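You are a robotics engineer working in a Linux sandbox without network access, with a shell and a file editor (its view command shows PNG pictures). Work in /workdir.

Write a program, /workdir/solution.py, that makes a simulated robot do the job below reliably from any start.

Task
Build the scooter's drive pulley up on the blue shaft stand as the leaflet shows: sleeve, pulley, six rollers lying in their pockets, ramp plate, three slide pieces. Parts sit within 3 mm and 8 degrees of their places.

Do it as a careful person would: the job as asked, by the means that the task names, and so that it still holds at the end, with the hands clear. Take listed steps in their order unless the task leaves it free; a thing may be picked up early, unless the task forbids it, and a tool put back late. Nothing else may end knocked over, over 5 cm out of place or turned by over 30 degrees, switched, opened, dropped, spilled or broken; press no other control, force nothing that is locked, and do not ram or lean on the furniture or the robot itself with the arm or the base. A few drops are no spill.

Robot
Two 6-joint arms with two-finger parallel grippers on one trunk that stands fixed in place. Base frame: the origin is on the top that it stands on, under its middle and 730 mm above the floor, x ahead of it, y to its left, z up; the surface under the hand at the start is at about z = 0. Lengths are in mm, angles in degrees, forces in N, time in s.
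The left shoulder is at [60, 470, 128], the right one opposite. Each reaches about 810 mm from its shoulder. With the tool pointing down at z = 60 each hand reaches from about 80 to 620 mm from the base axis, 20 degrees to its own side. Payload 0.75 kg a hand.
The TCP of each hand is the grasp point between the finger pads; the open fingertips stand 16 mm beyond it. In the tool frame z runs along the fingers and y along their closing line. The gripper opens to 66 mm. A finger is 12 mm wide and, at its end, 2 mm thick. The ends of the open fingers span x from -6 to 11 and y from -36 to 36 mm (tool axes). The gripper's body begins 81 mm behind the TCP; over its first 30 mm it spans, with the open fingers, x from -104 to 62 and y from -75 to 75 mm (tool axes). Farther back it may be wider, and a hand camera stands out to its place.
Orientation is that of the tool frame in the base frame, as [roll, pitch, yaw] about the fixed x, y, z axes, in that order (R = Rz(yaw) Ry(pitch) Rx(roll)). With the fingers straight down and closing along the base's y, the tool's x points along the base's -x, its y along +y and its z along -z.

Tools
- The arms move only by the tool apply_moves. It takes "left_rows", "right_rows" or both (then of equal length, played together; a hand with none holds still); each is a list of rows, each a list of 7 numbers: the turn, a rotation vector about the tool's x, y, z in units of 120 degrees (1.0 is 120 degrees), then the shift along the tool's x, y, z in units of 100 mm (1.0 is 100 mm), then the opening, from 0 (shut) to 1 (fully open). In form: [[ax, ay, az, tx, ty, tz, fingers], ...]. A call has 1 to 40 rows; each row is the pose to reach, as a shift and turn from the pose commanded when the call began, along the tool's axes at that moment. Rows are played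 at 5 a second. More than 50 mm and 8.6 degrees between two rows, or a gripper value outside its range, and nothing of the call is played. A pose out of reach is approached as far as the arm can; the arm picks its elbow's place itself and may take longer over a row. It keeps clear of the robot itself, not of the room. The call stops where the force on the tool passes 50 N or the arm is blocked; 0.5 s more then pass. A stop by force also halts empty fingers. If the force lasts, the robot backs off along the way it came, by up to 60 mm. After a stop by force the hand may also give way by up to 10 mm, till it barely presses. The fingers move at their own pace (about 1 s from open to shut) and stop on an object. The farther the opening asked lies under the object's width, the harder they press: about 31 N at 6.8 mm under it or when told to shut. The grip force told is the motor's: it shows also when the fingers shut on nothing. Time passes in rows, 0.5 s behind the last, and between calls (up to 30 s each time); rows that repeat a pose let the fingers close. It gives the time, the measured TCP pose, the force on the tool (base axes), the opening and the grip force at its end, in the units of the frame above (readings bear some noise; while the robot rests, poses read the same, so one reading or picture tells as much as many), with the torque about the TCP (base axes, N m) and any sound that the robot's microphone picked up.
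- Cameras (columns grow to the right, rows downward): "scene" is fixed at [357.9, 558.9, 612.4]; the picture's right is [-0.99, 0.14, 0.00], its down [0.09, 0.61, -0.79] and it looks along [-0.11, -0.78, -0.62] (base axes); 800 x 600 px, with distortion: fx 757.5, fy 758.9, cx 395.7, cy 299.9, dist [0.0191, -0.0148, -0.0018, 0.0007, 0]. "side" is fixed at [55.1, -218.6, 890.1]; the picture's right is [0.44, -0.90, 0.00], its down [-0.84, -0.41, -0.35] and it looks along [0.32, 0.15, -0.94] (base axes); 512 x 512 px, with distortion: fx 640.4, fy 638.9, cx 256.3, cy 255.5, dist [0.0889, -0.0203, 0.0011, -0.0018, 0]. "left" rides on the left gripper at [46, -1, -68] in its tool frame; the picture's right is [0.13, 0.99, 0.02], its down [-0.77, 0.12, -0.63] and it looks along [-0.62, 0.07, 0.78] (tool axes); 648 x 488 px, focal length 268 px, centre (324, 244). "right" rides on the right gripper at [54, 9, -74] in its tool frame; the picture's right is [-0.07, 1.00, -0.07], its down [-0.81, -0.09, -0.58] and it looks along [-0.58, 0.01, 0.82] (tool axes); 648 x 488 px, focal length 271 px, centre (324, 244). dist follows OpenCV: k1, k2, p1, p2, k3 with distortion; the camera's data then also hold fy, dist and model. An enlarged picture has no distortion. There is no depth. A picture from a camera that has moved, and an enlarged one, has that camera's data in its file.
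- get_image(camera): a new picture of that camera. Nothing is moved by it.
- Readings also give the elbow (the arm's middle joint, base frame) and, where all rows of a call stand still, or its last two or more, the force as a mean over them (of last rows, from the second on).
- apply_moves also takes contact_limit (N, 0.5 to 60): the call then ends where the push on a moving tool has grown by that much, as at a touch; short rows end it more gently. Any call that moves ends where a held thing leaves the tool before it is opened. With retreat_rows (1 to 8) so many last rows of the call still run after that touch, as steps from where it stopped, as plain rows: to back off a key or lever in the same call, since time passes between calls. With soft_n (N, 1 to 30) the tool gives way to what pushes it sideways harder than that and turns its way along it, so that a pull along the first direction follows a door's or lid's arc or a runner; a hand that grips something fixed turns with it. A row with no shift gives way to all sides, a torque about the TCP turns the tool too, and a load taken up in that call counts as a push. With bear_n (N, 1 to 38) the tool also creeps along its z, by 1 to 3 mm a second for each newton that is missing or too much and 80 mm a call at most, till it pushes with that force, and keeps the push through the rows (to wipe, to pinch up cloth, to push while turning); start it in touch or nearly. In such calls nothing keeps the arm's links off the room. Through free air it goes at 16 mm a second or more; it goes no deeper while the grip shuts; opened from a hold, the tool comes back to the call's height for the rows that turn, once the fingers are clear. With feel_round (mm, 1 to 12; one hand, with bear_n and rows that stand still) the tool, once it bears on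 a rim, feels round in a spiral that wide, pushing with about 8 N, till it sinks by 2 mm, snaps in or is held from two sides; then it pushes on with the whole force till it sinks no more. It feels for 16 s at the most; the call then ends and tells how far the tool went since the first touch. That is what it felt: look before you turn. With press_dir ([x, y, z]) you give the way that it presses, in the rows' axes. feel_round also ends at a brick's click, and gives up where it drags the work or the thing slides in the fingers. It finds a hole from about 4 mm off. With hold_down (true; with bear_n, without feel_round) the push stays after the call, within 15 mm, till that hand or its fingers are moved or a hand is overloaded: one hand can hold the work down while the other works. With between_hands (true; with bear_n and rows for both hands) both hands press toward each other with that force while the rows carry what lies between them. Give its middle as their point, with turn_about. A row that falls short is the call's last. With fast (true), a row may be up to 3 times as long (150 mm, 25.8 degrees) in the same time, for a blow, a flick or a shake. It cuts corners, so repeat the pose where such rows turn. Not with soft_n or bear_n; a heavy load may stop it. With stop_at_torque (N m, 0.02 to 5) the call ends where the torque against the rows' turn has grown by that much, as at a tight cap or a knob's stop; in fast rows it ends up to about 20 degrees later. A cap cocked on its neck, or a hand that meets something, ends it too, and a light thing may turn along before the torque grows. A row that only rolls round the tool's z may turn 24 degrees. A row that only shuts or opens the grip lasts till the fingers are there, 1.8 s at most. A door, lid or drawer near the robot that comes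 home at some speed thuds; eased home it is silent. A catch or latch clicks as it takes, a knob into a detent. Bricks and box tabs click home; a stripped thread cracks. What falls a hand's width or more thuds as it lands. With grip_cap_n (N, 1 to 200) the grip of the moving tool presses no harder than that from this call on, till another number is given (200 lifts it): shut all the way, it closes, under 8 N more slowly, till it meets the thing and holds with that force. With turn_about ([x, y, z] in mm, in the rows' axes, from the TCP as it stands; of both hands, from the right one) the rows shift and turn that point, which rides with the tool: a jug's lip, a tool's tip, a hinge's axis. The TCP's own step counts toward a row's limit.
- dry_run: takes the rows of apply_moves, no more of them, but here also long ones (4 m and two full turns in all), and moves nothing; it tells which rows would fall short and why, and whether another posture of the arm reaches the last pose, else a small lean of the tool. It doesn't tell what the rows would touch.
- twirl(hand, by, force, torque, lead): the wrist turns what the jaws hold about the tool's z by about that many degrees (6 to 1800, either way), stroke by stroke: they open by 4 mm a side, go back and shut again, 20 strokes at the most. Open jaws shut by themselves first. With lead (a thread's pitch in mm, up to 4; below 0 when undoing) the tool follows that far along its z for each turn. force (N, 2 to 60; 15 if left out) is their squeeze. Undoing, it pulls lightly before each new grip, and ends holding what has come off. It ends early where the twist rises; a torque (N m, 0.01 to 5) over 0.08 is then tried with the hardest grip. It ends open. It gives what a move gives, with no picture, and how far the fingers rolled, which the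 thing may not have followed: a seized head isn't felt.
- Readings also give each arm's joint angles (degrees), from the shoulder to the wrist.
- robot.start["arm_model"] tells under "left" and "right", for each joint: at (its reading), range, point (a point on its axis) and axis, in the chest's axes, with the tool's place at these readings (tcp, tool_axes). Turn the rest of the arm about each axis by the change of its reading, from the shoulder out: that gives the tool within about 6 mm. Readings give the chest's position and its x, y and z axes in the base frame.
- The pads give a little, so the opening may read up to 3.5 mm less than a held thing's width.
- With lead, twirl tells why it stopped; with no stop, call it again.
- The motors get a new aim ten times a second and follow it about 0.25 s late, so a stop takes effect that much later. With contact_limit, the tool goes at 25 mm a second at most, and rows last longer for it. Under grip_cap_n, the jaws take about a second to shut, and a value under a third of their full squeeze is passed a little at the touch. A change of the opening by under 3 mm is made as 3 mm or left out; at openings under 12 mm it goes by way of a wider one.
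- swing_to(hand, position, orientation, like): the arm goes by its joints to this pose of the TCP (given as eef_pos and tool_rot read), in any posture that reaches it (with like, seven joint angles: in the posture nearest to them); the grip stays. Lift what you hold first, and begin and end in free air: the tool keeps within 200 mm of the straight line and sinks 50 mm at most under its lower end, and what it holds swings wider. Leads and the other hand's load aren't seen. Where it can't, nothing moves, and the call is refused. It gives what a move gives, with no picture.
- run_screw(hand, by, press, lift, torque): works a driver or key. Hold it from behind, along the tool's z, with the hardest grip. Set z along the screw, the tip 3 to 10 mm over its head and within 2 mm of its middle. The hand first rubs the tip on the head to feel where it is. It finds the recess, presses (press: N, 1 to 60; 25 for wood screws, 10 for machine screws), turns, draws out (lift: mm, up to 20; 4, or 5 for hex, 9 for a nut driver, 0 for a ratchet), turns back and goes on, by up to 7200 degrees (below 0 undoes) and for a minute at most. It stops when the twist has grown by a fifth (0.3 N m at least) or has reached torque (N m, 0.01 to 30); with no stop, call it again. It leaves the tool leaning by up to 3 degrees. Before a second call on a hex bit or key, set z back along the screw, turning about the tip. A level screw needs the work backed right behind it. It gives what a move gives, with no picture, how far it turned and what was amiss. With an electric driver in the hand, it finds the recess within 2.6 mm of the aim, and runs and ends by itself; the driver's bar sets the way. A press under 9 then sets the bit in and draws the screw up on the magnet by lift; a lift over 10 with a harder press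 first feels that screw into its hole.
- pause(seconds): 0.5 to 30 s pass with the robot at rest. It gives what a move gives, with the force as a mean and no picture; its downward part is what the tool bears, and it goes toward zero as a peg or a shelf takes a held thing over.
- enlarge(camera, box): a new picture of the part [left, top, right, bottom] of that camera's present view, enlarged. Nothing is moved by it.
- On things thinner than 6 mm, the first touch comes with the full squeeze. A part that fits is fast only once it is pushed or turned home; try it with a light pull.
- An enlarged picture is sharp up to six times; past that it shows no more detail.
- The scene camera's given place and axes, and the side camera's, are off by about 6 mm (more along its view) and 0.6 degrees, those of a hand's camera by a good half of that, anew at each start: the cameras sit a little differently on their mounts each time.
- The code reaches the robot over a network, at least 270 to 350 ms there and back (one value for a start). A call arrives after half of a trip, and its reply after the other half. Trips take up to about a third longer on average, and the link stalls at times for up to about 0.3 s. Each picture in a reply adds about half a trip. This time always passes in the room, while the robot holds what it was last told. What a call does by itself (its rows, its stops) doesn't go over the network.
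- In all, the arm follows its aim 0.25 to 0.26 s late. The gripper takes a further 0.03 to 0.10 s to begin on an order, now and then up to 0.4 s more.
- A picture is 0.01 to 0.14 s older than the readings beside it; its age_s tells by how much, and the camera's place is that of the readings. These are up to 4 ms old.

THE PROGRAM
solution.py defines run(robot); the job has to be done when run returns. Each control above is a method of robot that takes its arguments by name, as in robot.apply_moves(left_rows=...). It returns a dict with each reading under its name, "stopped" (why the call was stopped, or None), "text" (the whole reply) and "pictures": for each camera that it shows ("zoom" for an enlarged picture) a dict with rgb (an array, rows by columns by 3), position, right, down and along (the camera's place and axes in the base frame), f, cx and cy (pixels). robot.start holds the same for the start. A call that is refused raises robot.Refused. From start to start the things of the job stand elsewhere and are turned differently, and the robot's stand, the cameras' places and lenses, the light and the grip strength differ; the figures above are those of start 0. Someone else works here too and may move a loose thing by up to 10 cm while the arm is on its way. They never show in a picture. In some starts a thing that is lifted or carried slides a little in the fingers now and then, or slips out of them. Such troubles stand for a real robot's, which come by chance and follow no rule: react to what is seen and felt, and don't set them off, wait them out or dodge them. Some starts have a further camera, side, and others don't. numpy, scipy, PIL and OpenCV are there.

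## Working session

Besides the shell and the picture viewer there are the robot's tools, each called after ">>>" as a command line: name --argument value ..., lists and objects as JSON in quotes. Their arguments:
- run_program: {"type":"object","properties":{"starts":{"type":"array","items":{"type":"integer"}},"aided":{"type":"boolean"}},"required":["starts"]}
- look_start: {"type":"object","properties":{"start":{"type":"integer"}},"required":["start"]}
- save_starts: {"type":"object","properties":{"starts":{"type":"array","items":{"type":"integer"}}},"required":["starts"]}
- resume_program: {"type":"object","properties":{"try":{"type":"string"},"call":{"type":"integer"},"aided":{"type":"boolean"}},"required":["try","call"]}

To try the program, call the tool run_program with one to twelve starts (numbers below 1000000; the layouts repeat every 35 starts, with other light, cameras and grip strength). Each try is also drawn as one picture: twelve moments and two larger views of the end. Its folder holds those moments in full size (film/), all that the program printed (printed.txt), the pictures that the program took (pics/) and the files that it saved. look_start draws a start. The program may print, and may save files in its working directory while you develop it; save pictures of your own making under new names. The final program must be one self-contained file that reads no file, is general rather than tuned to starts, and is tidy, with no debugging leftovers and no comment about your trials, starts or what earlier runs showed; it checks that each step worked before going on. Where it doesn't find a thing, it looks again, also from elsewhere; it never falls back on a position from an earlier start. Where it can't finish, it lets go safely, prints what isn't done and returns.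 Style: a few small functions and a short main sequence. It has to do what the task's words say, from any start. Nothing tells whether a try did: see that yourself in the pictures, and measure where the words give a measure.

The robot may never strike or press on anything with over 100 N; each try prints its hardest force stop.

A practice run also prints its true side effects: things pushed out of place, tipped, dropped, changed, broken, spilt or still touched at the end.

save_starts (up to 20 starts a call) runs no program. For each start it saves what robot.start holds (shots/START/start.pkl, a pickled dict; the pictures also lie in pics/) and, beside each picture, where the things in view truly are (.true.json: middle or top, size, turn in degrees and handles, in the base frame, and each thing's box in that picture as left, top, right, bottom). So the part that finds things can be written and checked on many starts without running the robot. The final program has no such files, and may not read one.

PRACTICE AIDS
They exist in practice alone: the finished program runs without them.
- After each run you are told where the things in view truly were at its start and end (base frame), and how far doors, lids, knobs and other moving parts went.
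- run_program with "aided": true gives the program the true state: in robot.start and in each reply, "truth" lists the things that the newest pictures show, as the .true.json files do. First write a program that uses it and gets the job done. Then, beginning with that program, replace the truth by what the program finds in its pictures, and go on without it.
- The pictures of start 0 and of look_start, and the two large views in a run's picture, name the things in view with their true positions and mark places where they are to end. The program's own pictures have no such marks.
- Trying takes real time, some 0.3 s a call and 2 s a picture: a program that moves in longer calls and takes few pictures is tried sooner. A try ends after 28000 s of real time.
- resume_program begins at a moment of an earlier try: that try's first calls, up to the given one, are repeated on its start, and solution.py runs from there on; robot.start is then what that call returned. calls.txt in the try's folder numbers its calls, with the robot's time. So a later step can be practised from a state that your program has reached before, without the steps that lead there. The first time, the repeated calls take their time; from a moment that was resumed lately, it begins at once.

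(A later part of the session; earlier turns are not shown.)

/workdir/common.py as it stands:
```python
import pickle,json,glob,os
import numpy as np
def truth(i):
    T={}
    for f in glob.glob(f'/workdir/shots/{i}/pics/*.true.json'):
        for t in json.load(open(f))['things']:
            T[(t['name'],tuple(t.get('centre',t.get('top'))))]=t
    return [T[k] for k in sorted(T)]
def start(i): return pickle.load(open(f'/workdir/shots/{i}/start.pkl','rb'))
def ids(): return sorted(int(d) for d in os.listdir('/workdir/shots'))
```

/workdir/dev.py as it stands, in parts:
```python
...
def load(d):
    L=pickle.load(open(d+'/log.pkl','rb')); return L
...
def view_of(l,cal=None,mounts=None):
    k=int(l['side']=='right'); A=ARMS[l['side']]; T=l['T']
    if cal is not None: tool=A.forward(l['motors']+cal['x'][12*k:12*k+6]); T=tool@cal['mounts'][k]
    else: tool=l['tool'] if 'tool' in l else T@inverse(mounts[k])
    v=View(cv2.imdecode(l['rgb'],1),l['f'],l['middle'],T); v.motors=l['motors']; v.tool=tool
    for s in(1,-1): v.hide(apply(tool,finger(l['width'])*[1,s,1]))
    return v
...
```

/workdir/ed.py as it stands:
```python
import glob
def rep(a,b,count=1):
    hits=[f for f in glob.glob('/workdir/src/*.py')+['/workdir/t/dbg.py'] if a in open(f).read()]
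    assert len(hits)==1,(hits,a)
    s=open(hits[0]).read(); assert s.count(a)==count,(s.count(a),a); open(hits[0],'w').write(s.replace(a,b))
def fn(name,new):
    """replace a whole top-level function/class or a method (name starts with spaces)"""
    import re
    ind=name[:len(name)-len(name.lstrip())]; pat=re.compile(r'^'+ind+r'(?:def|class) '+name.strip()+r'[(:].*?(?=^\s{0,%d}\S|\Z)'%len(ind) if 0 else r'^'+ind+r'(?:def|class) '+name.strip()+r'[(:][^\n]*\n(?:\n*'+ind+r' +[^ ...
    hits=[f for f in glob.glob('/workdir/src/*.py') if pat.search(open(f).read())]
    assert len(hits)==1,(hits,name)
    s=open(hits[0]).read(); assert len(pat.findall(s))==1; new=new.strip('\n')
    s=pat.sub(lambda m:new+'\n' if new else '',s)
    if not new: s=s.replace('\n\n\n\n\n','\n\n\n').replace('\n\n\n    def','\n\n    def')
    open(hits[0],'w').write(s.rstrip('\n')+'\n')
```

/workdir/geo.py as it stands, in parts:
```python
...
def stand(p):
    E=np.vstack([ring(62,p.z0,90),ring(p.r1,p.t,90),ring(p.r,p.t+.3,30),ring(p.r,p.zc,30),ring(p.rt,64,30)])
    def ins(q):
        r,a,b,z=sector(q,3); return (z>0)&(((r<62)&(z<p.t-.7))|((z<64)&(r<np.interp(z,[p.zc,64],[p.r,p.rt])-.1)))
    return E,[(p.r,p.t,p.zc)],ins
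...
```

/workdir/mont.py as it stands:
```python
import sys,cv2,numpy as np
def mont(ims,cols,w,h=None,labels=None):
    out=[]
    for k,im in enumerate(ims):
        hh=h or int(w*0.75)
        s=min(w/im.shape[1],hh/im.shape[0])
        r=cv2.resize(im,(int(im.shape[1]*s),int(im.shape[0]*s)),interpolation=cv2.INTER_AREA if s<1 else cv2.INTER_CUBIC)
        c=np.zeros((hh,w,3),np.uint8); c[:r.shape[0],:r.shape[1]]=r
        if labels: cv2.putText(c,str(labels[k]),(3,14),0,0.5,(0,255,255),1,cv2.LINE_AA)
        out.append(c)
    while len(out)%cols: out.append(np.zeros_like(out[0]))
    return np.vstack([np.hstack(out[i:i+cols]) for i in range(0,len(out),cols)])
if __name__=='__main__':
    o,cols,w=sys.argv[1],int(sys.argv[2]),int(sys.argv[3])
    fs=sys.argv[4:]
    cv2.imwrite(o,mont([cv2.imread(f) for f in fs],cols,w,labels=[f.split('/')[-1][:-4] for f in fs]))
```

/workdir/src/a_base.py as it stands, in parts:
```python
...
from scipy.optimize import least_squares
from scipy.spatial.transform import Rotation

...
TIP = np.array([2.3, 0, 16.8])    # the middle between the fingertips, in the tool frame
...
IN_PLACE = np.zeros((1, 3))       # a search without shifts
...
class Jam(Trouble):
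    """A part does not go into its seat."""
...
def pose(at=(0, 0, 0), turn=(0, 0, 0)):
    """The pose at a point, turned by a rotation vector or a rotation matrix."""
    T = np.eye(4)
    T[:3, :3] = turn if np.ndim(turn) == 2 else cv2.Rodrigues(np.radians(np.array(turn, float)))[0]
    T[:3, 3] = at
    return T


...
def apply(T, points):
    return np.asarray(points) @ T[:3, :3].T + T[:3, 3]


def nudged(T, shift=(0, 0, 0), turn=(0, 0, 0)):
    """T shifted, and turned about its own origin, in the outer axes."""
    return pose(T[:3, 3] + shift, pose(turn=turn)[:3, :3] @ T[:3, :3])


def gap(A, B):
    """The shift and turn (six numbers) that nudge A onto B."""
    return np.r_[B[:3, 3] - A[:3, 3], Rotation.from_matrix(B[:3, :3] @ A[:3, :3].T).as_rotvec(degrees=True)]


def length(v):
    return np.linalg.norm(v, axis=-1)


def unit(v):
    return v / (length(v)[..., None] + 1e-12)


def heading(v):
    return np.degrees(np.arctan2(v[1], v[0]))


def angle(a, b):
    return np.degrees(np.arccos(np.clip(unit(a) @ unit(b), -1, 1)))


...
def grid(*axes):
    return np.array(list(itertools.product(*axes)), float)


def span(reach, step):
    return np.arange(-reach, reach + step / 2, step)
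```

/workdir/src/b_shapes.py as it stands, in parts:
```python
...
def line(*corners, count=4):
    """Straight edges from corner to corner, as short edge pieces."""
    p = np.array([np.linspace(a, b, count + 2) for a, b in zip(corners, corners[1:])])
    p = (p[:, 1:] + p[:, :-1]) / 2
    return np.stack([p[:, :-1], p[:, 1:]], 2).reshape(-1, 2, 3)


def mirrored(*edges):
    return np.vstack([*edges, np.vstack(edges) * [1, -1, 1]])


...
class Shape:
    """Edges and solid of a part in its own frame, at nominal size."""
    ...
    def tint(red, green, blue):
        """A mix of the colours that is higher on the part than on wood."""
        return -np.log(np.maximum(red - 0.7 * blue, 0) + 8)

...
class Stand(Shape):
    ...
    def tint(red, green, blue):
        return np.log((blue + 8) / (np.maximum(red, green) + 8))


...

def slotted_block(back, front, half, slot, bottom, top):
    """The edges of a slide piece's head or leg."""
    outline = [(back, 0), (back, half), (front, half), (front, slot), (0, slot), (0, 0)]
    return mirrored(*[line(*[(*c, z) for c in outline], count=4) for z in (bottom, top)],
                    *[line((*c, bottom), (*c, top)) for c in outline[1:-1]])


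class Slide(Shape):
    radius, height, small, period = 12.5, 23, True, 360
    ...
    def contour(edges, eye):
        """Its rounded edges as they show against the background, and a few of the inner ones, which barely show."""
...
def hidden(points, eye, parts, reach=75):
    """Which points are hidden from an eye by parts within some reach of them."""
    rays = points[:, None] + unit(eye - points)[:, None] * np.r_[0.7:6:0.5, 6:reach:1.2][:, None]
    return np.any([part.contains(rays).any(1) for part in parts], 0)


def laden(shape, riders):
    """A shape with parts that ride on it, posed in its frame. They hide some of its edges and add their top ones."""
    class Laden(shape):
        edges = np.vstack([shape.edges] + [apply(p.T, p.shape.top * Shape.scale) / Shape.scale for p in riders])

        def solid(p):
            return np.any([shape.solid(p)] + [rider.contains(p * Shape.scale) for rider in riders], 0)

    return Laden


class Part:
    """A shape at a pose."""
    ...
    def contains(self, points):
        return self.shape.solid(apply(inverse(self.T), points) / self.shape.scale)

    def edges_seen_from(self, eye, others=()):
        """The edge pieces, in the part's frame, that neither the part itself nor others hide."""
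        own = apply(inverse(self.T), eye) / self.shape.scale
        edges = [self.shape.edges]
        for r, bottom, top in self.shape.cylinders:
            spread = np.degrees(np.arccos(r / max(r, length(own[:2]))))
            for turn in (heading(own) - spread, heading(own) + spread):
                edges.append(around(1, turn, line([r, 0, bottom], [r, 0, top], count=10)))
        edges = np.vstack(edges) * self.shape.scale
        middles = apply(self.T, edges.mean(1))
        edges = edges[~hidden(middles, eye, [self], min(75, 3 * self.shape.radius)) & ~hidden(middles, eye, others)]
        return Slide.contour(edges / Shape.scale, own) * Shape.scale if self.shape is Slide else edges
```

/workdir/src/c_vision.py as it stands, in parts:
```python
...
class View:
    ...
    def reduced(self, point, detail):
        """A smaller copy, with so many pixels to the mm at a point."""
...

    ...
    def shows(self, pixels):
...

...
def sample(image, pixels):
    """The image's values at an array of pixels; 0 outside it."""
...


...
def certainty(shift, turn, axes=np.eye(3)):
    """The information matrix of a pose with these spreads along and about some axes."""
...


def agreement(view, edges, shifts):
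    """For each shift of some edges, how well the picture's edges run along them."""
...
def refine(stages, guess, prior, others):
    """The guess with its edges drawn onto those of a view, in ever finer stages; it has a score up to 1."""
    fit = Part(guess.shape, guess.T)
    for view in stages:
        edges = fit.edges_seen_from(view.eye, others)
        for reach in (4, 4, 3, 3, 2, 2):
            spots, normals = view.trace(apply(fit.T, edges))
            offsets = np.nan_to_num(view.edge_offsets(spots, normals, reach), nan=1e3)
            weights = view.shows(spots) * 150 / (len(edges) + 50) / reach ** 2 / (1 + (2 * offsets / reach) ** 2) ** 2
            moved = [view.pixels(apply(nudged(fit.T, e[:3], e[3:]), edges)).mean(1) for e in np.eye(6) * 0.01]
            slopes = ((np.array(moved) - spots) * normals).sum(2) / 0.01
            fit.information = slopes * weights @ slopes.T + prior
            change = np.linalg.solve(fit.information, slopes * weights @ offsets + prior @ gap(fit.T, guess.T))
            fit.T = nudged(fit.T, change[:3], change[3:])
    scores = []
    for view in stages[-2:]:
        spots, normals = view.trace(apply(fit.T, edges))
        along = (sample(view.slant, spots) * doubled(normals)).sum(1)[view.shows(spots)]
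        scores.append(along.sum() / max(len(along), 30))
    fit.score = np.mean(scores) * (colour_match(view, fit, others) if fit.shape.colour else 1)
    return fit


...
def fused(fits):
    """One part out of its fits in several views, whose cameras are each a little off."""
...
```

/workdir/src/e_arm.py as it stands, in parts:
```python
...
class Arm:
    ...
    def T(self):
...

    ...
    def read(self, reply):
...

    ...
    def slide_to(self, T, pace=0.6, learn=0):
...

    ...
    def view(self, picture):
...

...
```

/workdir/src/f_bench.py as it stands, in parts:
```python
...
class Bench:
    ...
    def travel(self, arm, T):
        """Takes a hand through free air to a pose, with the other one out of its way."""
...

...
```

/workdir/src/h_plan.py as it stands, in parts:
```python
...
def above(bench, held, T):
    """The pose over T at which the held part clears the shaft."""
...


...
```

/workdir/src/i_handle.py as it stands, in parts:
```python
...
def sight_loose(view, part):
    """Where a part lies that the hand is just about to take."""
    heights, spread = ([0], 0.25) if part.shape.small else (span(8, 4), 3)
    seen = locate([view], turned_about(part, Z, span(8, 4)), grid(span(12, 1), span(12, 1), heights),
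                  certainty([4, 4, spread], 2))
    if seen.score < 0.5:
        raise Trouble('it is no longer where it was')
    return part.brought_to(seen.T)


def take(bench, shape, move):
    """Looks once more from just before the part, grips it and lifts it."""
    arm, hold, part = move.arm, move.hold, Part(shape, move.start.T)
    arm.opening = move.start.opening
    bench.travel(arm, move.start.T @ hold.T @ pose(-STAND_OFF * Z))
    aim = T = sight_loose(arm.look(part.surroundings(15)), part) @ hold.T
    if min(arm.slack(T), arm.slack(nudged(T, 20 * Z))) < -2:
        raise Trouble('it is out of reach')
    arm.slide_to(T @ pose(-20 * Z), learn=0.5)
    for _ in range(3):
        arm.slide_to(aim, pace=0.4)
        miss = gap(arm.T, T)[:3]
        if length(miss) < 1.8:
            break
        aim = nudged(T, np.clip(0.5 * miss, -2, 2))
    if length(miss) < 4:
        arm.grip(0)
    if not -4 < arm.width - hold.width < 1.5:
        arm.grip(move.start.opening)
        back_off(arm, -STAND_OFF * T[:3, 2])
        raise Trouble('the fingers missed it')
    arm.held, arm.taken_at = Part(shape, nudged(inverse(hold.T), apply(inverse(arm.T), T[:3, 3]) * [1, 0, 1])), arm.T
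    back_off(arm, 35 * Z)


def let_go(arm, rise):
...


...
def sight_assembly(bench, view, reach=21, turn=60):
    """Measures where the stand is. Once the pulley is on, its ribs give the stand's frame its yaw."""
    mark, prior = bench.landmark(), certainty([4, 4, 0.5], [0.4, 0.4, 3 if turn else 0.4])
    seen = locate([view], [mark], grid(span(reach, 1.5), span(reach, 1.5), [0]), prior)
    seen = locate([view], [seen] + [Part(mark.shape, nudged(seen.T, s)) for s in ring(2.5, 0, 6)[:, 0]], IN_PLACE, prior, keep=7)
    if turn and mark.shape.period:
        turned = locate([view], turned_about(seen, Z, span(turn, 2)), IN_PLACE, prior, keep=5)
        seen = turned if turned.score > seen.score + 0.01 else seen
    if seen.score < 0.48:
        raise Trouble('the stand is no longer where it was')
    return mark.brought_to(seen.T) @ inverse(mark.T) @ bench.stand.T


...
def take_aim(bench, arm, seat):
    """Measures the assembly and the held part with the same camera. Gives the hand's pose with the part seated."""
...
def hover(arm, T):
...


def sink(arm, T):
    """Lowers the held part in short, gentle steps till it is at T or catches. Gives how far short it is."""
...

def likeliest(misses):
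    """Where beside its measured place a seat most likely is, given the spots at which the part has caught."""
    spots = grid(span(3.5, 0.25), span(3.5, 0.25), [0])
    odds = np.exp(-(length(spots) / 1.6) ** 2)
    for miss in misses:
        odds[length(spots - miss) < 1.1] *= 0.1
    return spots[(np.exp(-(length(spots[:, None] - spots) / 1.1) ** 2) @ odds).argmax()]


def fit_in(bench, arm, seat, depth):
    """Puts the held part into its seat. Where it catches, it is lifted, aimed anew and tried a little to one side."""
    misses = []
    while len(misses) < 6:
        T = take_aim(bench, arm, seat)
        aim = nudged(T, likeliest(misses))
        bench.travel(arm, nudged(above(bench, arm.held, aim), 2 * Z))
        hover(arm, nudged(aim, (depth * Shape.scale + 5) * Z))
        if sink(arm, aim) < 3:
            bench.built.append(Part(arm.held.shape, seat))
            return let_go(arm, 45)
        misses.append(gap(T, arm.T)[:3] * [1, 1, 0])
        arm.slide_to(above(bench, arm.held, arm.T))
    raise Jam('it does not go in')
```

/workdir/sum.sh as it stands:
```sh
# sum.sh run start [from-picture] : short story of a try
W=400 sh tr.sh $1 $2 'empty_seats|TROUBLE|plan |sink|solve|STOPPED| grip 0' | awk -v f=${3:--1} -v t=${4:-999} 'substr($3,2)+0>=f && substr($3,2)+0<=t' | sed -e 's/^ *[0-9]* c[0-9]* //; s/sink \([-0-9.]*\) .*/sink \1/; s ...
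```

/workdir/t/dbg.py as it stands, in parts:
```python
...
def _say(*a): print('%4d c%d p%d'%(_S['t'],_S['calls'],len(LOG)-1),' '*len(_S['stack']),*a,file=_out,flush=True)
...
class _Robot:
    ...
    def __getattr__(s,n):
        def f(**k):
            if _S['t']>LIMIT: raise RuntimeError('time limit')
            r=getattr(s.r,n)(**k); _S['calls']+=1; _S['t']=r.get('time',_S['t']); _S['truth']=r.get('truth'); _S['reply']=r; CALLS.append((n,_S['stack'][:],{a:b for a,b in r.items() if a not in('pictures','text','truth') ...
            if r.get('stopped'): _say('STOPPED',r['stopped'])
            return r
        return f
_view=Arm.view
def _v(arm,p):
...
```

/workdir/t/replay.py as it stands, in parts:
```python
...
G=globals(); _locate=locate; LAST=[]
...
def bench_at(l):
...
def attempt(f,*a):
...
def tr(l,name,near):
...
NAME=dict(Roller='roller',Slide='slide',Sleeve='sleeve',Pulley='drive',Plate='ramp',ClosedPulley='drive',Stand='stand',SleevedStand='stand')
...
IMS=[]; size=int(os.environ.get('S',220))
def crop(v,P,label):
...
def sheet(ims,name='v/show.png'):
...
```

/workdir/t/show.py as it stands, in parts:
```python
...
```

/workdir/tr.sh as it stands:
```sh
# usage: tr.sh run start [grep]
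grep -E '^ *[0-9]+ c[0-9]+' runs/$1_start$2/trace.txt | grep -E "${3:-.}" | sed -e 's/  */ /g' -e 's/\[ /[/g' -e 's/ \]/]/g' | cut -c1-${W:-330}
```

```bash
cd /workdir; W=130 sh tr.sh 017 9 ' p(2[5-8]|4[78]|5[1-3]|13[23]) ' | cut -d' ' -f3- | uniq | grep -v 'moved \[-*0\. -*0\.' | head -34; rm v/show.png; S=430 N=3 python3 t/show.py 017 9:28 9:102r 9:133 11:24,25 8:24
```

```text
c63 p25 locate Sleeve [378.9 112.1 15.4] yaw -28.4 tilt 179.8 score 0.73 moved [0.6 1.1 -0.] 
c64 p25 slide_to [-1.5 -2.1 0.1 0.2 -0.1 0.1] 
c65 p25 slide_to [-1.3 -1.1 -0.2 0. 0.2 0.1] 
c66 p25 grip 0.0 -> 22.9 
c70 p28 locate Sleeve [241.2 36.4 108.7] yaw -54.6 tilt 177.8 score 0.19 moved [2.1 8.2 -0.2] 
c70 p28 locate Sleeve [241.5 36.5 108.5] yaw -98.5 tilt 164.9 score 0.39 moved [2.4 8.2 -0.4] 
c70 p28 TROUBLE sight_held it sits askew in the fingers
c73 p28 slide_to [0.6 -3.5 2.9 -0.8 -0.2 -0.] 
c74 p28 slide_to [1.9 -3.6 5. -0.9 -0.5 0.1] 
c76 p28 grip 31.6 -> 31.0 
c143 p47 locate Laden [234.8 16.1 31.9] yaw 0.1 tilt 0.0 score 0.90 moved [-0.1 0.1 -0.2] 
c145 p48 locate Laden [234.7 16.9 31.3] yaw -0.3 tilt 0.2 score 0.89 moved [-0.1 0.9 -0.5] 
c145 p48 locate Laden [234.6 16.9 31.1] yaw -0.4 tilt 0.3 score 0.90 moved [-0.1 -0. -0.2] 
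c145 p48 locate Roller [261. 28.6 31.9] yaw -60.6 tilt 89.8 score -0.00 moved [1.2 -1.7 -0.7] 
c145 p48 locate Roller [236.6 44.7 32.3] yaw -0.7 tilt 89.9 score -0.00 moved [1.7 -0.2 -0.2] 
c145 p48 locate Roller [208.2 31.1 25.7] yaw 65.8 tilt 92.9 score -0.01 moved [-1.7 0.5 -6.8] 
c145 p48 locate Roller [211.9 0.7 35.] yaw 122.2 tilt 89.6 score -0.00 moved [2.1 -1.2 2.5] 
c145 p48 locate Roller [236.9 -12. 32.7] yaw 176.6 tilt 89.5 score -0.00 moved [2.3 0.7 0.2] 
c145 p48 locate Roller [260.1 1. 29.1] yaw -123.2 tilt 89.4 score -0.00 moved [0.5 -0.6 -3.4] 
c145 p48 empty_seats rollers 6 (4s)
c153 p51 locate Roller [201.7 -178.9 7.7] yaw 93.3 tilt 91.3 score 0.75 moved [-0.3 -0.1 -0.] 
c154 p51 slide_to [0.1 -1.3 -2.4 -0.4 -0. -0.] 
c155 p51 slide_to [-0.5 0.5 0.3 -0.4 0.3 -0.2] 
c156 p51 grip 0.0 -> 13.9 
c160 p53 locate Laden [233.9 16.7 31.8] yaw -0.7 tilt 0.1 score 0.47 moved [-0.9 0.6 0.1] 
c160 p53 TROUBLE sight_assembly the stand is no longer where it was
c160 p53 TROUBLE fit_in the stand is no longer where it was
c165 p53 slide_to [-0.8 0.1 0.6 0.3 -0.3 -0.4] 
c166 p53 slide_to [0.1 0.9 3.8 0.4 -0.4 -0.3] 
c168 p53 grip 22.9 -> 22.9 
p132 locate Slide [436.7 -4.3 7.] yaw 146.1 tilt 1.0 score 0.80 moved [-2.4 -1.1 -1.2] (4s)
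p132 plan left final=True cost 1.5=0.5+1.0 w 20 open 32 lean 11,10 
p133 locate Slide [439.3 3.7 7.] yaw 148.7 tilt 0.5 score 0.72 moved [2.6 7.9 0.1] 
p133 slide_to [-3.3 -1.4 -2.9 0.4 0.1 -0.3] 
```

View /workdir/v/show.png

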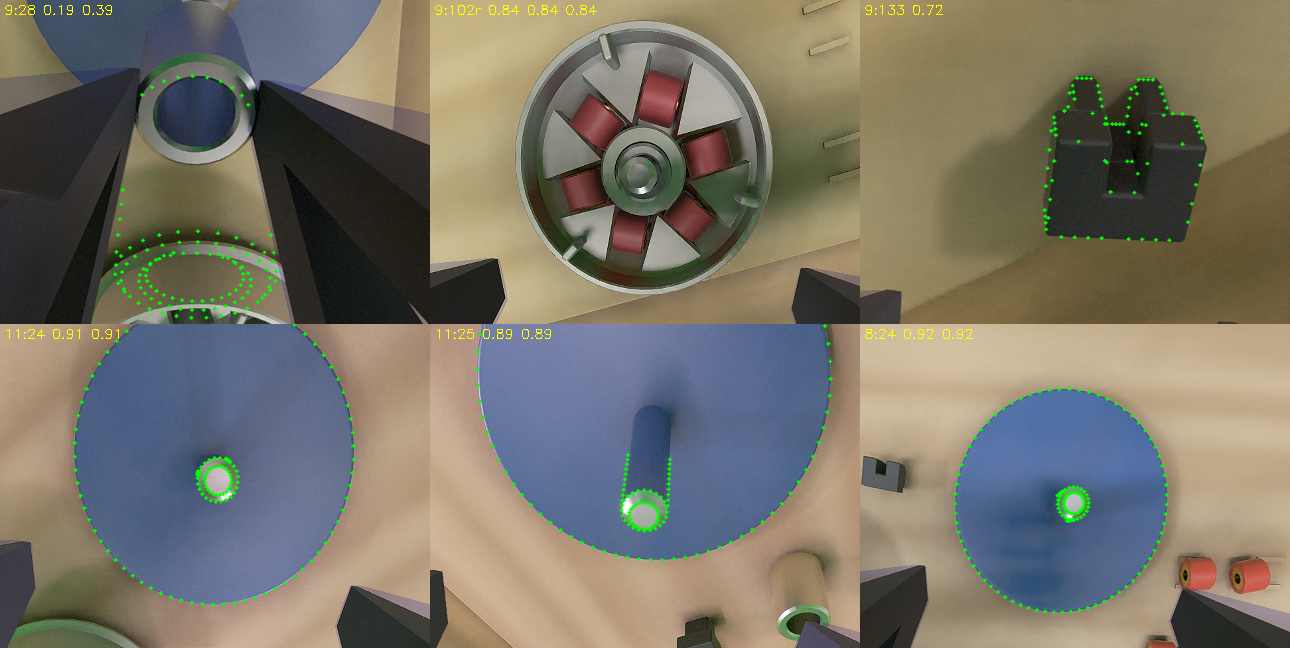

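```bash
cd /workdir && cat > t/inhand.py <<'E'
__name__='x'; exec(open('/workdir/t/replay.py').read())
# true less believed place of held parts, gauge taken from the stand
for r in sorted(glob.glob(f'runs/{sys.argv[1]}_start*')):
    L=load(r); o=''
    for i,l in enumerate(L):
        if l['tag'].endswith('sight_held'):
            Shape.scale=l['scale']; P=Part(G[l['held'][0]],l['tool']@l['held'][1]); t=tr(l,NAME[l['held'][0]],P.centre); s=tr(l,'stand',P.centre)
            if not t or not s: continue
            e=np.array(t['centre'])-P.centre-(np.array(s['centre'])-Part(Stand,l['stand']).centre)
            if length(e)>4.5: o+=f" p{i} {l['held'][0][:3]} {e.round()} t{t.get('tilt')} depth {(TIP-Part(P.shape,l['held'][1]).centre)[2]:.0f};"
    print(r[5:],o)
E
python3 t/inhand.py 017; python3 - <<'E'
import pickle
L=pickle.load(open('/workdir/runs/017_start9/log.pkl','rb'))
for i in (102,111,-1): print([(t['yaw'],t.get('tilt'),t['size']) for t in L[i]['truth'] if 'roller' in t['name'] and t['centre'][1]<-8])
E
W=130 sh tr.sh 017 9 ' p(133|146) ' | cut -d' ' -f3- | head -7; for s in 11 8 10; do sh tr.sh 017 $s 'survey' | grep -o 'Sle [^;]*' | tr '\n' ' '; echo; done
```

```text
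017_start10  p55 Pul [ 0. -2.  4.] t2 depth 3;
017_start11 
017_start12 
017_start13  p96 Rol [ 0. -1.  5.] t89 depth 4;
017_start14 
017_start16 
017_start17 
017_start24  p129 Pla [-2.  1.  4.] t1 depth 1;
017_start27 
017_start3  p41 Pul [ 1. -3.  4.] t1 depth 3; p137 Sli [-2.  3. -4.] t3 depth -3;
017_start8  p51 Pul [-1.  1.  5.] t1 depth 3; p110 Pla [-1.  1.  4.] t0 depth -0;
017_start9  p28 Sle [  0.  -1. -29.] t2 depth 16; p44 Pul [2. 2. 4.] t1 depth 3;
[(91.0, 90, [20.0, 20.0, 15.0])]
[(91.0, 90, [20.0, 20.0, 15.0])]
[(-51.0, 90, [20.0, 20.0, 15.0])]
p133 locate Slide [439.3 3.7 7.] yaw 148.7 tilt 0.5 score 0.72 moved [2.6 7.9 0.1] 
p133 slide_to [-3.3 -1.4 -2.9 0.4 0.1 -0.3] 
p133 slide_to [-2.7 -0.2 -2.9 0.4 0.5 -0.1] 
p133 slide_to [-1.1 -2.3 2.2 -0. -0.1 -0.3] 
p133 slide_to [-1.4 -0.3 -3.6 0.6 0.2 -0.1] 
p133 grip 31.8 -> 31.9 
p133 TROUBLE take the fingers missed it
Sle [311. -33. 16.] 0.88 Sle [417. 261. 10.] 0.69 Sle [380. 283. 18.] 0.64 Sle [310. -28. 16.] 0.81 
Sle [373. 277. 11.] 0.85 Sle [427. 206. 13.] 0.87 
Sle [419. 228. 5.] 0.91 Sle [419. 228. 6.] 0.83 
```

```bash
cd /workdir && python3 - <<'E'
from ed import *
rep("""    arm.slide_to(T @ pose(-20 * Z), learn=0.5)
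    for _ in range(3):
        arm.slide_to(aim, pace=0.4)
        miss = gap(arm.T, T)[:3]
        if length(miss) < 1.8:
            break
        aim = nudged(T, np.clip(0.5 * miss, -2, 2))
""","""    for learn, good_enough in ((0.5, 1.8), (0, 2), (0, 2.5), (0, 4)):
        arm.slide_to(aim @ pose(-20 * Z), learn=learn)
        arm.slide_to(aim, pace=0.4)
        miss = gap(arm.T, T)[:3]
        if length(miss) < good_enough:
            break
        aim = nudged(aim, np.clip(0.7 * miss, -2, 2))
""")
E
for s in 11 10; do W=120 sh tr.sh 017 $s | cut -d' ' -f3- | grep -v Stand | grep -B8 -m1 TROUBLE | tail -9; done; sh sum.sh 017 17 120 | cut -c1-500;  sh sum.sh 017 24 150;  sh sum.sh 017 27 110; sh sum.sh 017 3 115;  sh sum.sh 017 10 125
```

```text
c71 p27 locate Sleeve [313.2 -30.2 22.7] yaw 95.1 tilt 0.8 score 0.81 moved [-0. -0.3 0.1] 
c71 p27 plan left final=True cost 0.0=0.0+0.0 w 24 open 36 lean 1,0 
c75 p28 locate Sleeve [311.8 -31.6 22.6] yaw 119.1 tilt 0.4 score 0.75 moved [-1.4 -1.4 -0.1] 
c76 p28 slide_to [-1.3 0.6 -3.1 0.7 0.1 -0.2] 
c77 p28 slide_to [-0.4 1.5 -2.9 0.5 0.2 0.2] 
c78 p28 slide_to [0.1 -1. 1.1 -0.3 0. 0.2] 
c79 p28 slide_to [-0.7 2. -4.6 0.7 0.3 0.2] 
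c80 p28 grip 36.1 -> 36.0 
c81 p28 TROUBLE take the fingers missed it
c34 p12 solve_calibration [-6.5 309. 17.9 -3.4] 1.00 [0.1 0.8 -0.1 1.1 1.2 1.3] [-0.2 0.3 -0.3 1.8 -0.2 1.8] 
c55 p21 survey Pul [288. 196. 9.] 0.87; Pla [407. -93. -5.] 0.87; Rol [292. -162. -3.] 0.96; Rol [238. -44. -3.] 0.
c59 p23 locate Sleeve [307.6 17.4 19.5] yaw -70.7 tilt 0.7 score 0.09 moved [-1.6 -0.8 -3.3] 
c59 p23 empty_seats sleeve 1 
c63 p25 locate Sleeve [419.2 226.9 9.6] yaw -51.0 tilt 0.3 score 0.78 moved [0.6 0.4 -1.8] 
c63 p25 locate Sleeve [419.1 226.9 9.6] yaw -35.5 tilt 0.4 score 0.78 moved [-0.1 -0. -0.] 
c63 p25 plan left final=True cost 0.0=0.0+0.0 w 22 open 34 lean 0,0 
c65 p26 locate Sleeve [419.1 227.5 9.6] yaw -42.6 tilt 179.5 score 0.48 moved [0. 0.7 0.] 
c65 p26 TROUBLE take it is no longer where it was
 p121 sink -0.9; p123 sl 1; p133 lT c0 w20 1,0; p134 !take r where it was; p136 sl 1; p148 lT c0 w20 1,0; p149 !take r where it was; p151 sl 1; p162 !inspect r where it was; p164 sl 1; p175 lT c0 w20 1,0; p176 !take r where it was; p178 sl 1; p188 lT c0 w20 0,0; p189 !take r where it was; p191 sl 1; p202 lT c0 w20 0,0; p203 !take r where it was; p205 sl 1; p216 lT c0 w20 1,0; p217 !take r where it was; p219 sl 1; p230 lT c0 w20 1,0; p231 !take r where it was; p233 sl 1; p244 lT c0 w20 1,0; p245 
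 p150 g13.8; p152 lT c0 w20 3,0; p153 !take r where it was; p155 sl 2; p157 lT c1 w20 12,10; p158 g18.5; p161 sink 0.8; p163 sl 1; p175 lT c0 w20 2,0; p176 !take r where it was; p178 sl 1; p187 lT c0 w20 1,0; p188 !take r where it was; p190 sl 1; p200 lT c0 w20 0,0; p201 !take r where it was; p203 sl 1; p212 lT c0 w20 1,0; p213 !take r where it was; p215 sl 1;
 p110 sl 3; p112 lT c1 w19 1,0; p113 g17.7; p116 sink 0.8; p118 sl 2; p120 lT c1 w19 10,10; p121 g17.7; p124 sink 0.6; p126 sl 1; p152 !inspect r where it was; p154 sl 1; p174 !inspect was cut short; p176 sl 1; p198 !inspect r where it was; p200 sl 1;
 p116 sl 2; p118 rT c1 w19 10,10; p119 g18.3; p122 sink 5.0; p125 sink 4.5; p128 sink 4.7; p131 sink 3.7; p134 sink 7.5; p137 sink 6.5; !fit_in does not go in; p139 sl 2; p141 rT c1 w19 10,10; p142 g18.3; p145 sink -1.0; p147 sl 1; p157 rF c14 w14 2,3; p158 !take r where it was; p160 sl 1; p171 !inspect r where it was; p173 sl 1; p183 rT c1 w19 11,10; p184 g18.3; p187 sink 12.2; p190 sink 12.0; p193 sink 11.1; p196 sink 0.3; p200 sl 0;
 p126 sl 2; p128 rT c1 w19 10,10; p129 g17.7; p132 sink 10.3; p135 sink 10.8; p138 sink 11.1; p141 sink 11.4; p144 sink 11.5; p147 sink 11.4; !fit_in does not go in; p149 sl 2; p151 rT c1 w19 2,0; p152 g17.7; p155 sink 0.8; p157 sl 1; p159 lT c1 w19 11,10; p160 g17.7; p163 sink 11.4; p166 sink 1.2; p168 sl 0;
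```

```bash
cd /workdir; grep -n "good_enough" src/*.py | head -2; W=120 sh tr.sh 017 17 ' p13[34] locate' | cut -d' ' -f3-;  W=120 sh tr.sh 017 24 ' p17[56] locate' | cut -d' ' -f3-; rm v/show.png; C=1 S=215 N=6 python3 t/show.py 017 17:132,133,134 24:174,175,176 3:156,157,158 10:26,132 3:122
```

```text
src/i_handle.py:66:    for learn, good_enough in ((0.5, 1.8), (0, 2), (0, 2.5), (0, 4)):
src/i_handle.py:70:        if length(miss) < good_enough:
```

View /workdir/v/show.png

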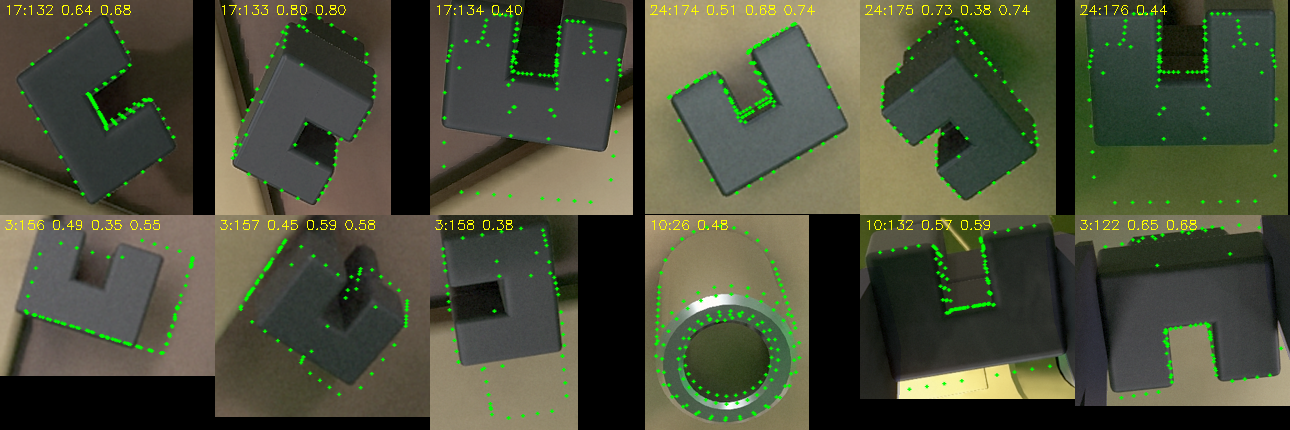

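```bash
cd /workdir && rm -rf src_017 && cp -r src src_017 && cat > t/v1.py <<'E'
__name__='x'; exec(open('/workdir/t/replay.py').read())
# inspect / take / held replays against truth; prints the odd ones and statistics
kinds=sys.argv[1]; shapes=sys.argv[2].split(','); ST=collections.defaultdict(list)
for a in sys.argv[3:]:
  for rd in sorted(glob.glob('runs/%s_start%s'%tuple(a.split(':')))):
    L=load(rd); s=rd.split('start')[1]; done=collections.Counter()
    for i,l in enumerate(L):
        Shape.scale=l['scale']; tag=l['tag'].split('/')[-1]; old=l['fits'][-1] if l['fits'] else None; t0=time.time(); LAST.clear()
        if l['stand'] is not None and l['truth'] and tr(l,'stand',0): gauge=Part(Stand,l['stand']).centre-tr(l,'stand',0)['centre']
        if not old or old[0] not in shapes: continue
        if 'i' in kinds and tag=='inspect' and L[i-1]['tag']==l['tag']:
            B=bench_at(l); V=iter([view_of(L[i-1]),view_of(l)]); part=min([p for p in B.loose if p.shape.__name__==old[0]],key=lambda p:length(p.T[:3,3]-old[1][:3,3]))
            class A: look=lambda *a:next(V); shoulder=0
            B.arms=[A]; B.visit=lambda *a,**k:A; attempt(inspect,B,part); r=LAST[-1] if LAST else None
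        elif 't' in kinds and tag=='take':
            part=min([p for p in bench_at(l).loose if p.shape.__name__==old[0]],key=lambda p:length(p.centre-Part(p.shape,old[1]).centre)); attempt(sight_loose,view_of(l),part); r=LAST[-1]
        elif 'h' in kinds and tag=='sight_held' and any(x['tag'].endswith('take') for x in L[i-4:i]):
            class A: T=l['tool']; held=Part(G[l['held'][0]],l['held'][1]); look=lambda p:view_of(l)
            attempt(sight_held,A); r=min(LAST,key=lambda p:length(p.T[:3,3]-(A.T@A.held.T)[:3,3]))
        else: continue
        if r is None: print(s,i,'no candidate'); continue
        t=tr(l,NAME[old[0]],r.centre); e=r.centre-gauge-t.get('centre',np.nan); tilt=angle(r.T[:3,2],Z); f=lambda x:min(x,180-x) if r.shape.two_ended else x
        dt=f(tilt)-f(t.get('tilt',0)); dy=(heading(r.T[:3,0])-t.get('yaw',0)+r.shape.period/2)%r.shape.period-r.shape.period/2 if r.shape.period and tilt<30 else 0
        ST[tag[:7],old[0]].append((r.score,abs(dt),abs(dy),time.time()-t0))
        odd=r.score<float(os.environ.get('M',.56)) or length(e[:2])>9 or abs(dt)>5 or abs(dy)>4
        if odd: print(s,i,tag[:7],old[0],'%.2f was %.2f'%(r.score,old[2]),e.round(),'dt %.0f dy %.0f'%(dt,dy),flush=True)
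        if odd or os.environ.get('ALL'): IMS.append(crop(view_of(l),r.fits[-1],f'{s}:{i} {r.score:.2f}'))
for k,v in ST.items(): v=np.array(v); print(k,len(v),'score',np.percentile(v[:,0],[10,50]),'dt,dy,s',np.median(v[:,1:],0))
if IMS: sheet(IMS[:48],os.environ.get('O','v/show.png'))
E
python3 - <<'E'
from ed import *
fn('slotted_block','''
def slotted_block(back, front, half, slot, bottom, top):
    """The edges of a slide piece's head or leg."""
    outline = [(back, 0), (back, half), (front, half), (front, slot), (0, slot), (0, 0)]
    ends = [[(*a, z), (*b, z)] for a, b in zip(outline, outline[1:]) for z in (bottom, top)]
    ends += [[(*corner, bottom), (*corner, top)] for corner in outline[1:-1]]
    return mirrored(*[line(a, b, count=int(length(b - a) / 1.3)) for a, b in np.array(ends)])
''')
rep("""        return Slide.contour(edges / Shape.scale, own) * Shape.scale if self.shape is Slide else edges
""","""        if self.shape is Slide:
            edges = Slide.contour(edges / Shape.scale, own) * Shape.scale
        return thinned(edges, own * Shape.scale) if self.shape.small else edges
""")
rep('''def laden(''','''def thinned(edges, eye):
    """The edge pieces less those that crowd on one spot as seen from an eye."""
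    spots = unit(edges.mean(1) - eye) * length(eye)
    return edges[~np.tril(cdist(spots, spots) < 0.6, -1).any(1)]


def laden(''')
rep("from scipy.spatial.transform import Rotation","from scipy.spatial.distance import cdist\nfrom scipy.spatial.transform import Rotation")
fn('locate','''
def likely_shifts(view, guess, shifts, others):
    """How well a part matches a view at each of many shifts."""
    scores = agreement(view, apply(guess.T, guess.edges_seen_from(view.eye, others)), shifts)
    if guess.shape.colour:
        scores *= colour_match(view, guess, others, shifts)
    return scores


def locate(views, guesses, shifts, prior, others=(), keep=3):
    """The best fit that grows out of any of the guesses, each tried at many shifts."""
    details = (1.4, 2.6, 4.5) if guesses[0].shape.radius < 20 else (1, 2, 4)
    stages = [[view.reduced(guesses[0].centre, detail) for detail in details] for view in views]
    ranked = []
    for guess in guesses:
        scores = np.array([likely_shifts(view, guess, shifts, others) for view, *_ in stages])
        for _ in range(min(3, len(shifts))):
            best = shifts[scores.argmax(1)]
            ranked.append((scores.max(1).sum(), [Part(guess.shape, nudged(guess.T, shift)) for shift in best]))
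            scores[cdist(best[:, :2], shifts[:, :2]) < 2.2] = -1
    ranked.sort(key=lambda entry: -entry[0])
    fits = [fused([refine(*pair, prior, others) for pair in zip(stages, starts)]) for _, starts in ranked[:keep]]
    return max(fits, key=lambda fit: fit.score)
''')
fn('colour_match','''
def colour_match(view, part, others, shifts=IN_PLACE):
    """For each shift, up to 1 as more of a part has its colour and is clear of the others."""
    inside, least, share = part.shape.colour
    points = apply(part.T, inside * Shape.scale)
    pixels = view.pixels(points + shifts[:, None])
    buried = np.any([other.contains(points + shifts[:, None]) for other in others], 0)
    right = (part.shape.tint(*cv2.split(sample(view.rgb, pixels).astype(float))) > least) & ~buried
    counted = view.shows(pixels) & (buried | ~hidden(points, view.eye, others))
    return np.minimum(1, (right & counted).sum(1) / (share * counted.sum(1) + 0.1)) ** 2
''')
rep("(colour_match(view, fit, others) if","(colour_match(view, fit, others)[0] if")
rep("""                  certainty([4, 4, spread], 2))
    if seen.score < 0.5:""","""                  certainty([4, 4, spread], 2), keep=10)
    if seen.score < 0.5:""")
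E
(S=165 O=v/a.png python3 t/v1.py it Slide '017:*' > v/a.txt 2>&1 & (S=165 O=v/b.png python3 t/v1.py ith Sleeve '017:*';  S=165 O=v/c.png python3 t/v1.py ith Roller '017:1[0-3]'; M=.5 S=165 ALL=1 python3 t/v1.py h Slide '017:*') > v/b.txt 2>&1; wait); cat v/a.txt v/b.txt
```

```text
13 123 take Slide 0.47 was 0.34 [ -9.  -1. -17.] dt 28 dy -177
13 128 take Slide 0.67 was 0.62 [ 4. -2.  1.] dt 89 dy 0
17 162 inspect Slide 0.52 was 0.48 [-0. -1.  1.] dt 0 dy 1
17 203 take Slide 0.55 was 0.44 [-1. -0.  2.] dt 1 dy 4
24 149 inspect Slide 0.72 was 0.71 [ 1. -1.  1.] dt 5 dy 0
24 150 take Slide 0.78 was 0.79 [1. 0. 0.] dt 7 dy 0
27 152 inspect Slide 0.47 was 0.33 [ 0. -6.  1.] dt 11 dy 0
3 158 take Slide 0.36 was 0.38 [-6.  1.  2.] dt 78 dy 0
8 117 take Slide 0.50 was 0.67 [ 1. -3.  0.] dt 122 dy 0
8 120 take Slide 0.82 was 0.78 [ 4. -3. -2.] dt 6 dy 0
('inspect', 'Slide') 62 score [0.71 0.8 ] dt,dy,s [0.95 0.69 4.73]
('take', 'Slide') 58 score [0.6  0.72] dt,dy,s [1.29 0.82 0.26]
11 43 inspect Sleeve 0.23 was 0.48 [109. 290. -14.] dt 87 dy 0
11 57 inspect Sleeve 0.31 was 0.65 [104. 321. -18.] dt 87 dy 0
11 58 take Sleeve 0.11 was 0.10 [ 60. 319. -21.] dt 89 dy 0
24 28 sight_h Sleeve 0.52 was 0.58 [0. 1. 0.] dt -0 dy 0
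8 23 inspect Sleeve 0.31 was 0.44 [-81.  26. -20.] dt 88 dy 0
9 28 sight_h Sleeve 0.42 was 0.39 [ 2.  9. 29.] dt 13 dy 0
('inspect', 'Sleeve') 18 score [0.31 0.8 ] dt,dy,s [0.79 0.   1.32]
('take', 'Sleeve') 16 score [0.68 0.74] dt,dy,s [0.38 0.   0.32]
('sight_h', 'Sleeve') 13 score [0.54 0.7 ] dt,dy,s [0.38 0.   0.32]
12 42 inspect Roller 0.42 was 0.00 [60. -3. 11.] dt -2 dy 0
('inspect', 'Roller') 25 score [0.77 0.82] dt,dy,s [2.32 0.   0.74]
('take', 'Roller') 24 score [0.83 0.88] dt,dy,s [2.34 0.   0.21]
('sight_h', 'Roller') 24 score [0.63 0.72] dt,dy,s [0.74 0.   0.23]
('sight_h', 'Slide') 32 score [0.6  0.65] dt,dy,s [0.71 0.7  0.29]
```

```bash
cd /workdir && python3 - <<'E'
import cv2,numpy as np
a=cv2.imread('v/show.png'); b=cv2.imread('v/a.png'); cv2.imwrite('v/show.png',np.vstack([a,b]))
E
sh sum.sh 017 8 112 126; sh sum.sh 017 13 118 135
```

```text
 p112 ramp plate 0; p114 sl 3; p116 lF c20 w14 8,47; p117 g13.3; p119 lF c13 w14 42,40; p120 g13.3; p122 lT c1 w19 10,10; p123 g18.0; p126 sink 1.2;
 p118 ramp plate 0; p120 sl 3; p122 lF c5 w14 9,20; p123 !take r where it was; p125 sl 3; p127 lF c11 w14 49,40; p128 g13.7; p130 lF c16 w14 38,50; p131 g13.3; p133 lT c1 w19 2,0; p134 g18.5;
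```

View /workdir/v/show.png

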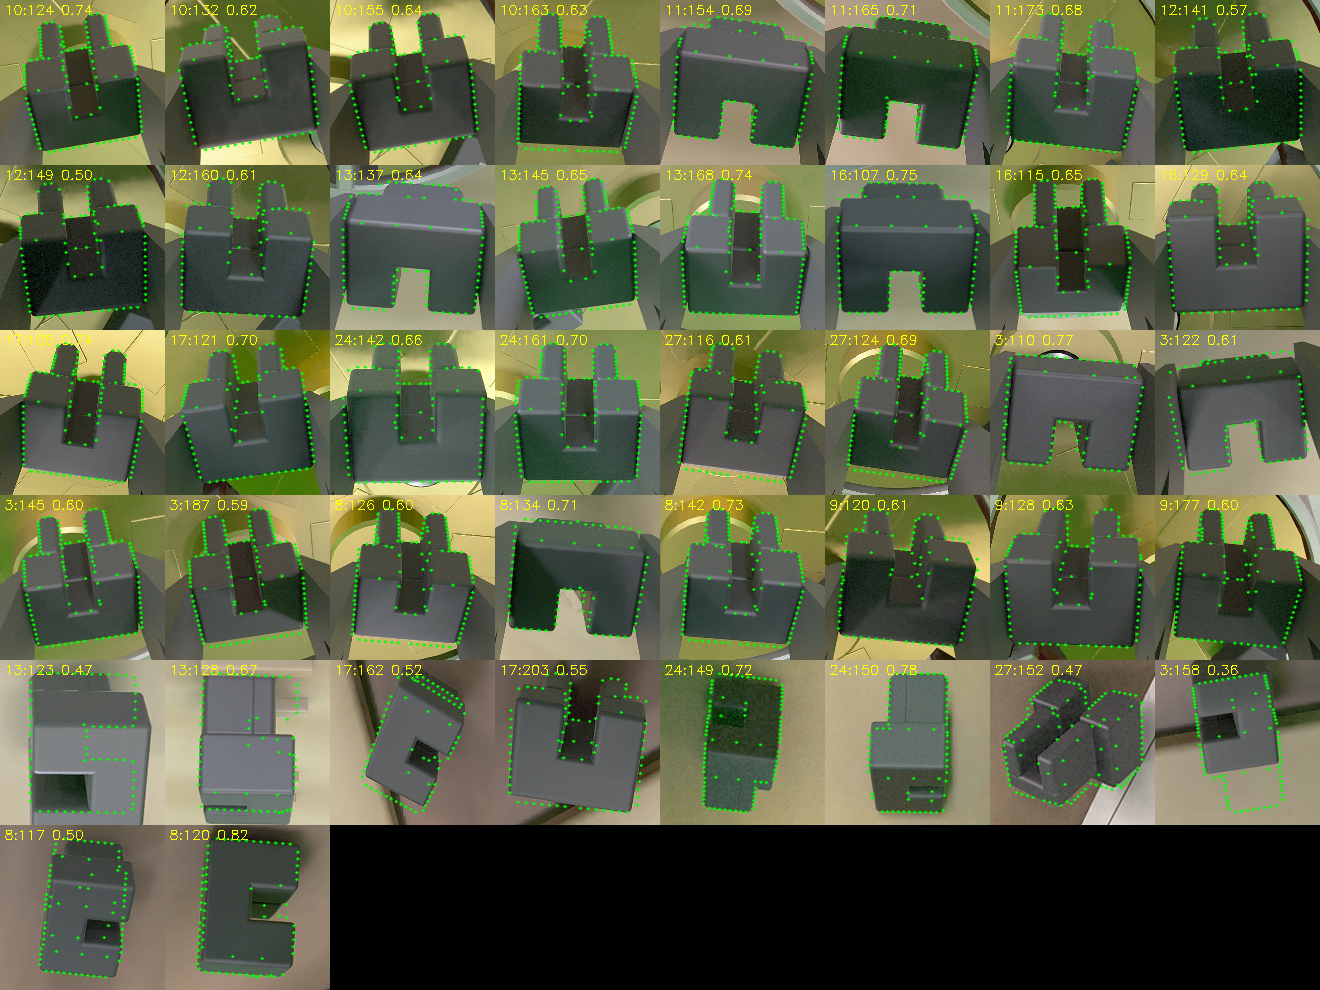

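```bash
cd /workdir && python3 - <<'E'
from ed import *
fn('likeliest','''
def likeliest(misses):
    """Where beside its measured place a seat most likely is, given where the part has caught and which way it must go."""
    spots = grid(span(4.5, 0.25), span(4.5, 0.25), [0])
    odds = (1 + (length(spots) / 2) ** 2) ** -2
    for miss, way in misses:
        odds[length(spots - miss) < 1.1] *= 0.1
        odds[(spots - miss) @ way < -0.1] *= 0.15
    return spots[(np.exp(-(cdist(spots, spots) / 1.1) ** 2) @ odds).argmax()]
''')
fn('fit_in','''
def fit_in(bench, arm, seat, depth):
    """Puts the held part into its seat. Where it catches, it is lifted, aimed anew and tried a little to one side."""
    misses, shape = [], arm.held.shape
    while len(misses) < 6:
        T = take_aim(bench, arm, seat)
        aim = nudged(T, likeliest(misses))
        bench.travel(arm, nudged(above(bench, arm.held, aim), 2 * Z))
        hover(arm, nudged(aim, (depth * Shape.scale + 5) * Z))
        short = sink(arm, aim)
        if short < min(3 + 1.5 * len(misses), 6):
            bench.built.append(Part(shape, seat))
            return let_go(arm, 45)
        outward = (shape is Slide) * (1 if 8 < short < 14.5 else -1)    # at that height its leg stands on the plate
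        misses.append((gap(T, arm.T)[:3] * [1, 1, 0], outward * (bench.stand.T @ seat)[:3, 0]))
        arm.slide_to(above(bench, arm.held, arm.T))
    raise Jam('it does not go in')
''')
rep("grid(span(reach, 1.5), span(reach, 1.5), [0]), prior)","grid(span(reach, 1.5), span(reach, 1.5), span(3, 3)), prior)")
rep("""            if r.get('stopped'): _say('STOPPED',r['stopped'])
""","""            if r.get('stopped'): _say('STOPPED',r['stopped'])
            if 'out of reach' in r.get('text',''): _say('STOPPED short',r['text'].split('out of reach')[1][:200].replace('\\n',' '),[r.get(h+'_eef_pos') for h in('left','right') if h+'_rows' in k])
""")
E
python3 - <<'E'
exec(open("/workdir/dev.py").read())
for way in (X,0*X):
    m=[]
    for k in range(6): m.append((likeliest(m),way))
    print([tuple(a[:2].tolist()) for a,b in m])
C=pickle.load(open('/workdir/runs/017_start27/calls.pkl','rb'))
for i,c in enumerate(C):
    if c[0]=='swing_to':
        for x in C[i-2:i+1]: r=x[2]; print(x[0],x[1],r.get('left_eef_pos'),r.get('left_joint angles'),r.get('right_eef_pos'),r.get('right_joint angles'),x[3][0][0],x[3][1][0])
L=load('runs/017_start27'); print([t for t in L[152]['truth'] if 'slide' in t['name']][-1])
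E
sh tr.sh 017 27 'survey' | grep -o 'p[0-9]* survey\|Sli [^;s]*' | tr '\n' ' '; rm v/show.png; S=430 N=3 python3 t/show.py 017 27:151r,152r
```

```text
[(0.0, 0.0), (1.5, 0.0), (2.25, -1.5), (3.0, 1.0), (3.75, -0.75), (4.0, 2.25)]
[(0.0, 0.0), (-1.25, 0.5), (1.25, -0.5), (-0.5, -1.5), (0.5, 1.5), (2.25, 0.75)]
get_image ['bring', 'survey'] None None None None [-79.22 -44.06 134.26  17.5   94.9   80.4 ] [  12.51   -6.55   86.25   -0.79   91.57 -138.09]
apply_moves ['bring', 'inspect'] [132.6, 375.3, 100.6] [86.8, -47.9, 0.0, 154.3, -20.3, 76.4, -82.7] [403.7, -395.6, 286.5] [12.2, -6.1, 0.0, 86.3, 0.0, 91.5, -138.6] [-79.22 -44.06 134.26  17.5   94.9   80.4 ] [  12.51   -6.55   86.25   -0.79   91.57 -138.09]
swing_to ['bring', 'inspect'] [131.4, 377.0, 98.8] [87.0, -47.0, 0.0, 154.3, -20.0, 76.8, -82.9] [403.7, -395.6, 286.5] [12.2, -6.1, 0.0, 86.3, 0.0, 91.5, -138.6] [-86.46 -46.94 153.55  19.82  76.73  83.46] [  12.51   -6.55   86.25   -0.79   91.57 -138.09]
{'name': 'black slide piece', 'centre': [481.0, 101.0, 7.0], 'size': [14.0, 19.0, 21.0], 'yaw': 121.0, 'tilt': 140, 'foot_top_z': [-8.0, 21.0]}
p19 survey Sli [332. 263. 10.] 0.96 Sli [454. 139. 10.] 0.70  p136 survey p150 survey Sli [476. 96. 2.] 0.57  p163 survey p174 survey Sli [160. 370. -0.] 0.47  p185 survey p197 survey Sli [180. -23. -0.] 0.45  p209 survey p220 survey p236 survey Sli [129. 374. 9.] 0.44  
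```

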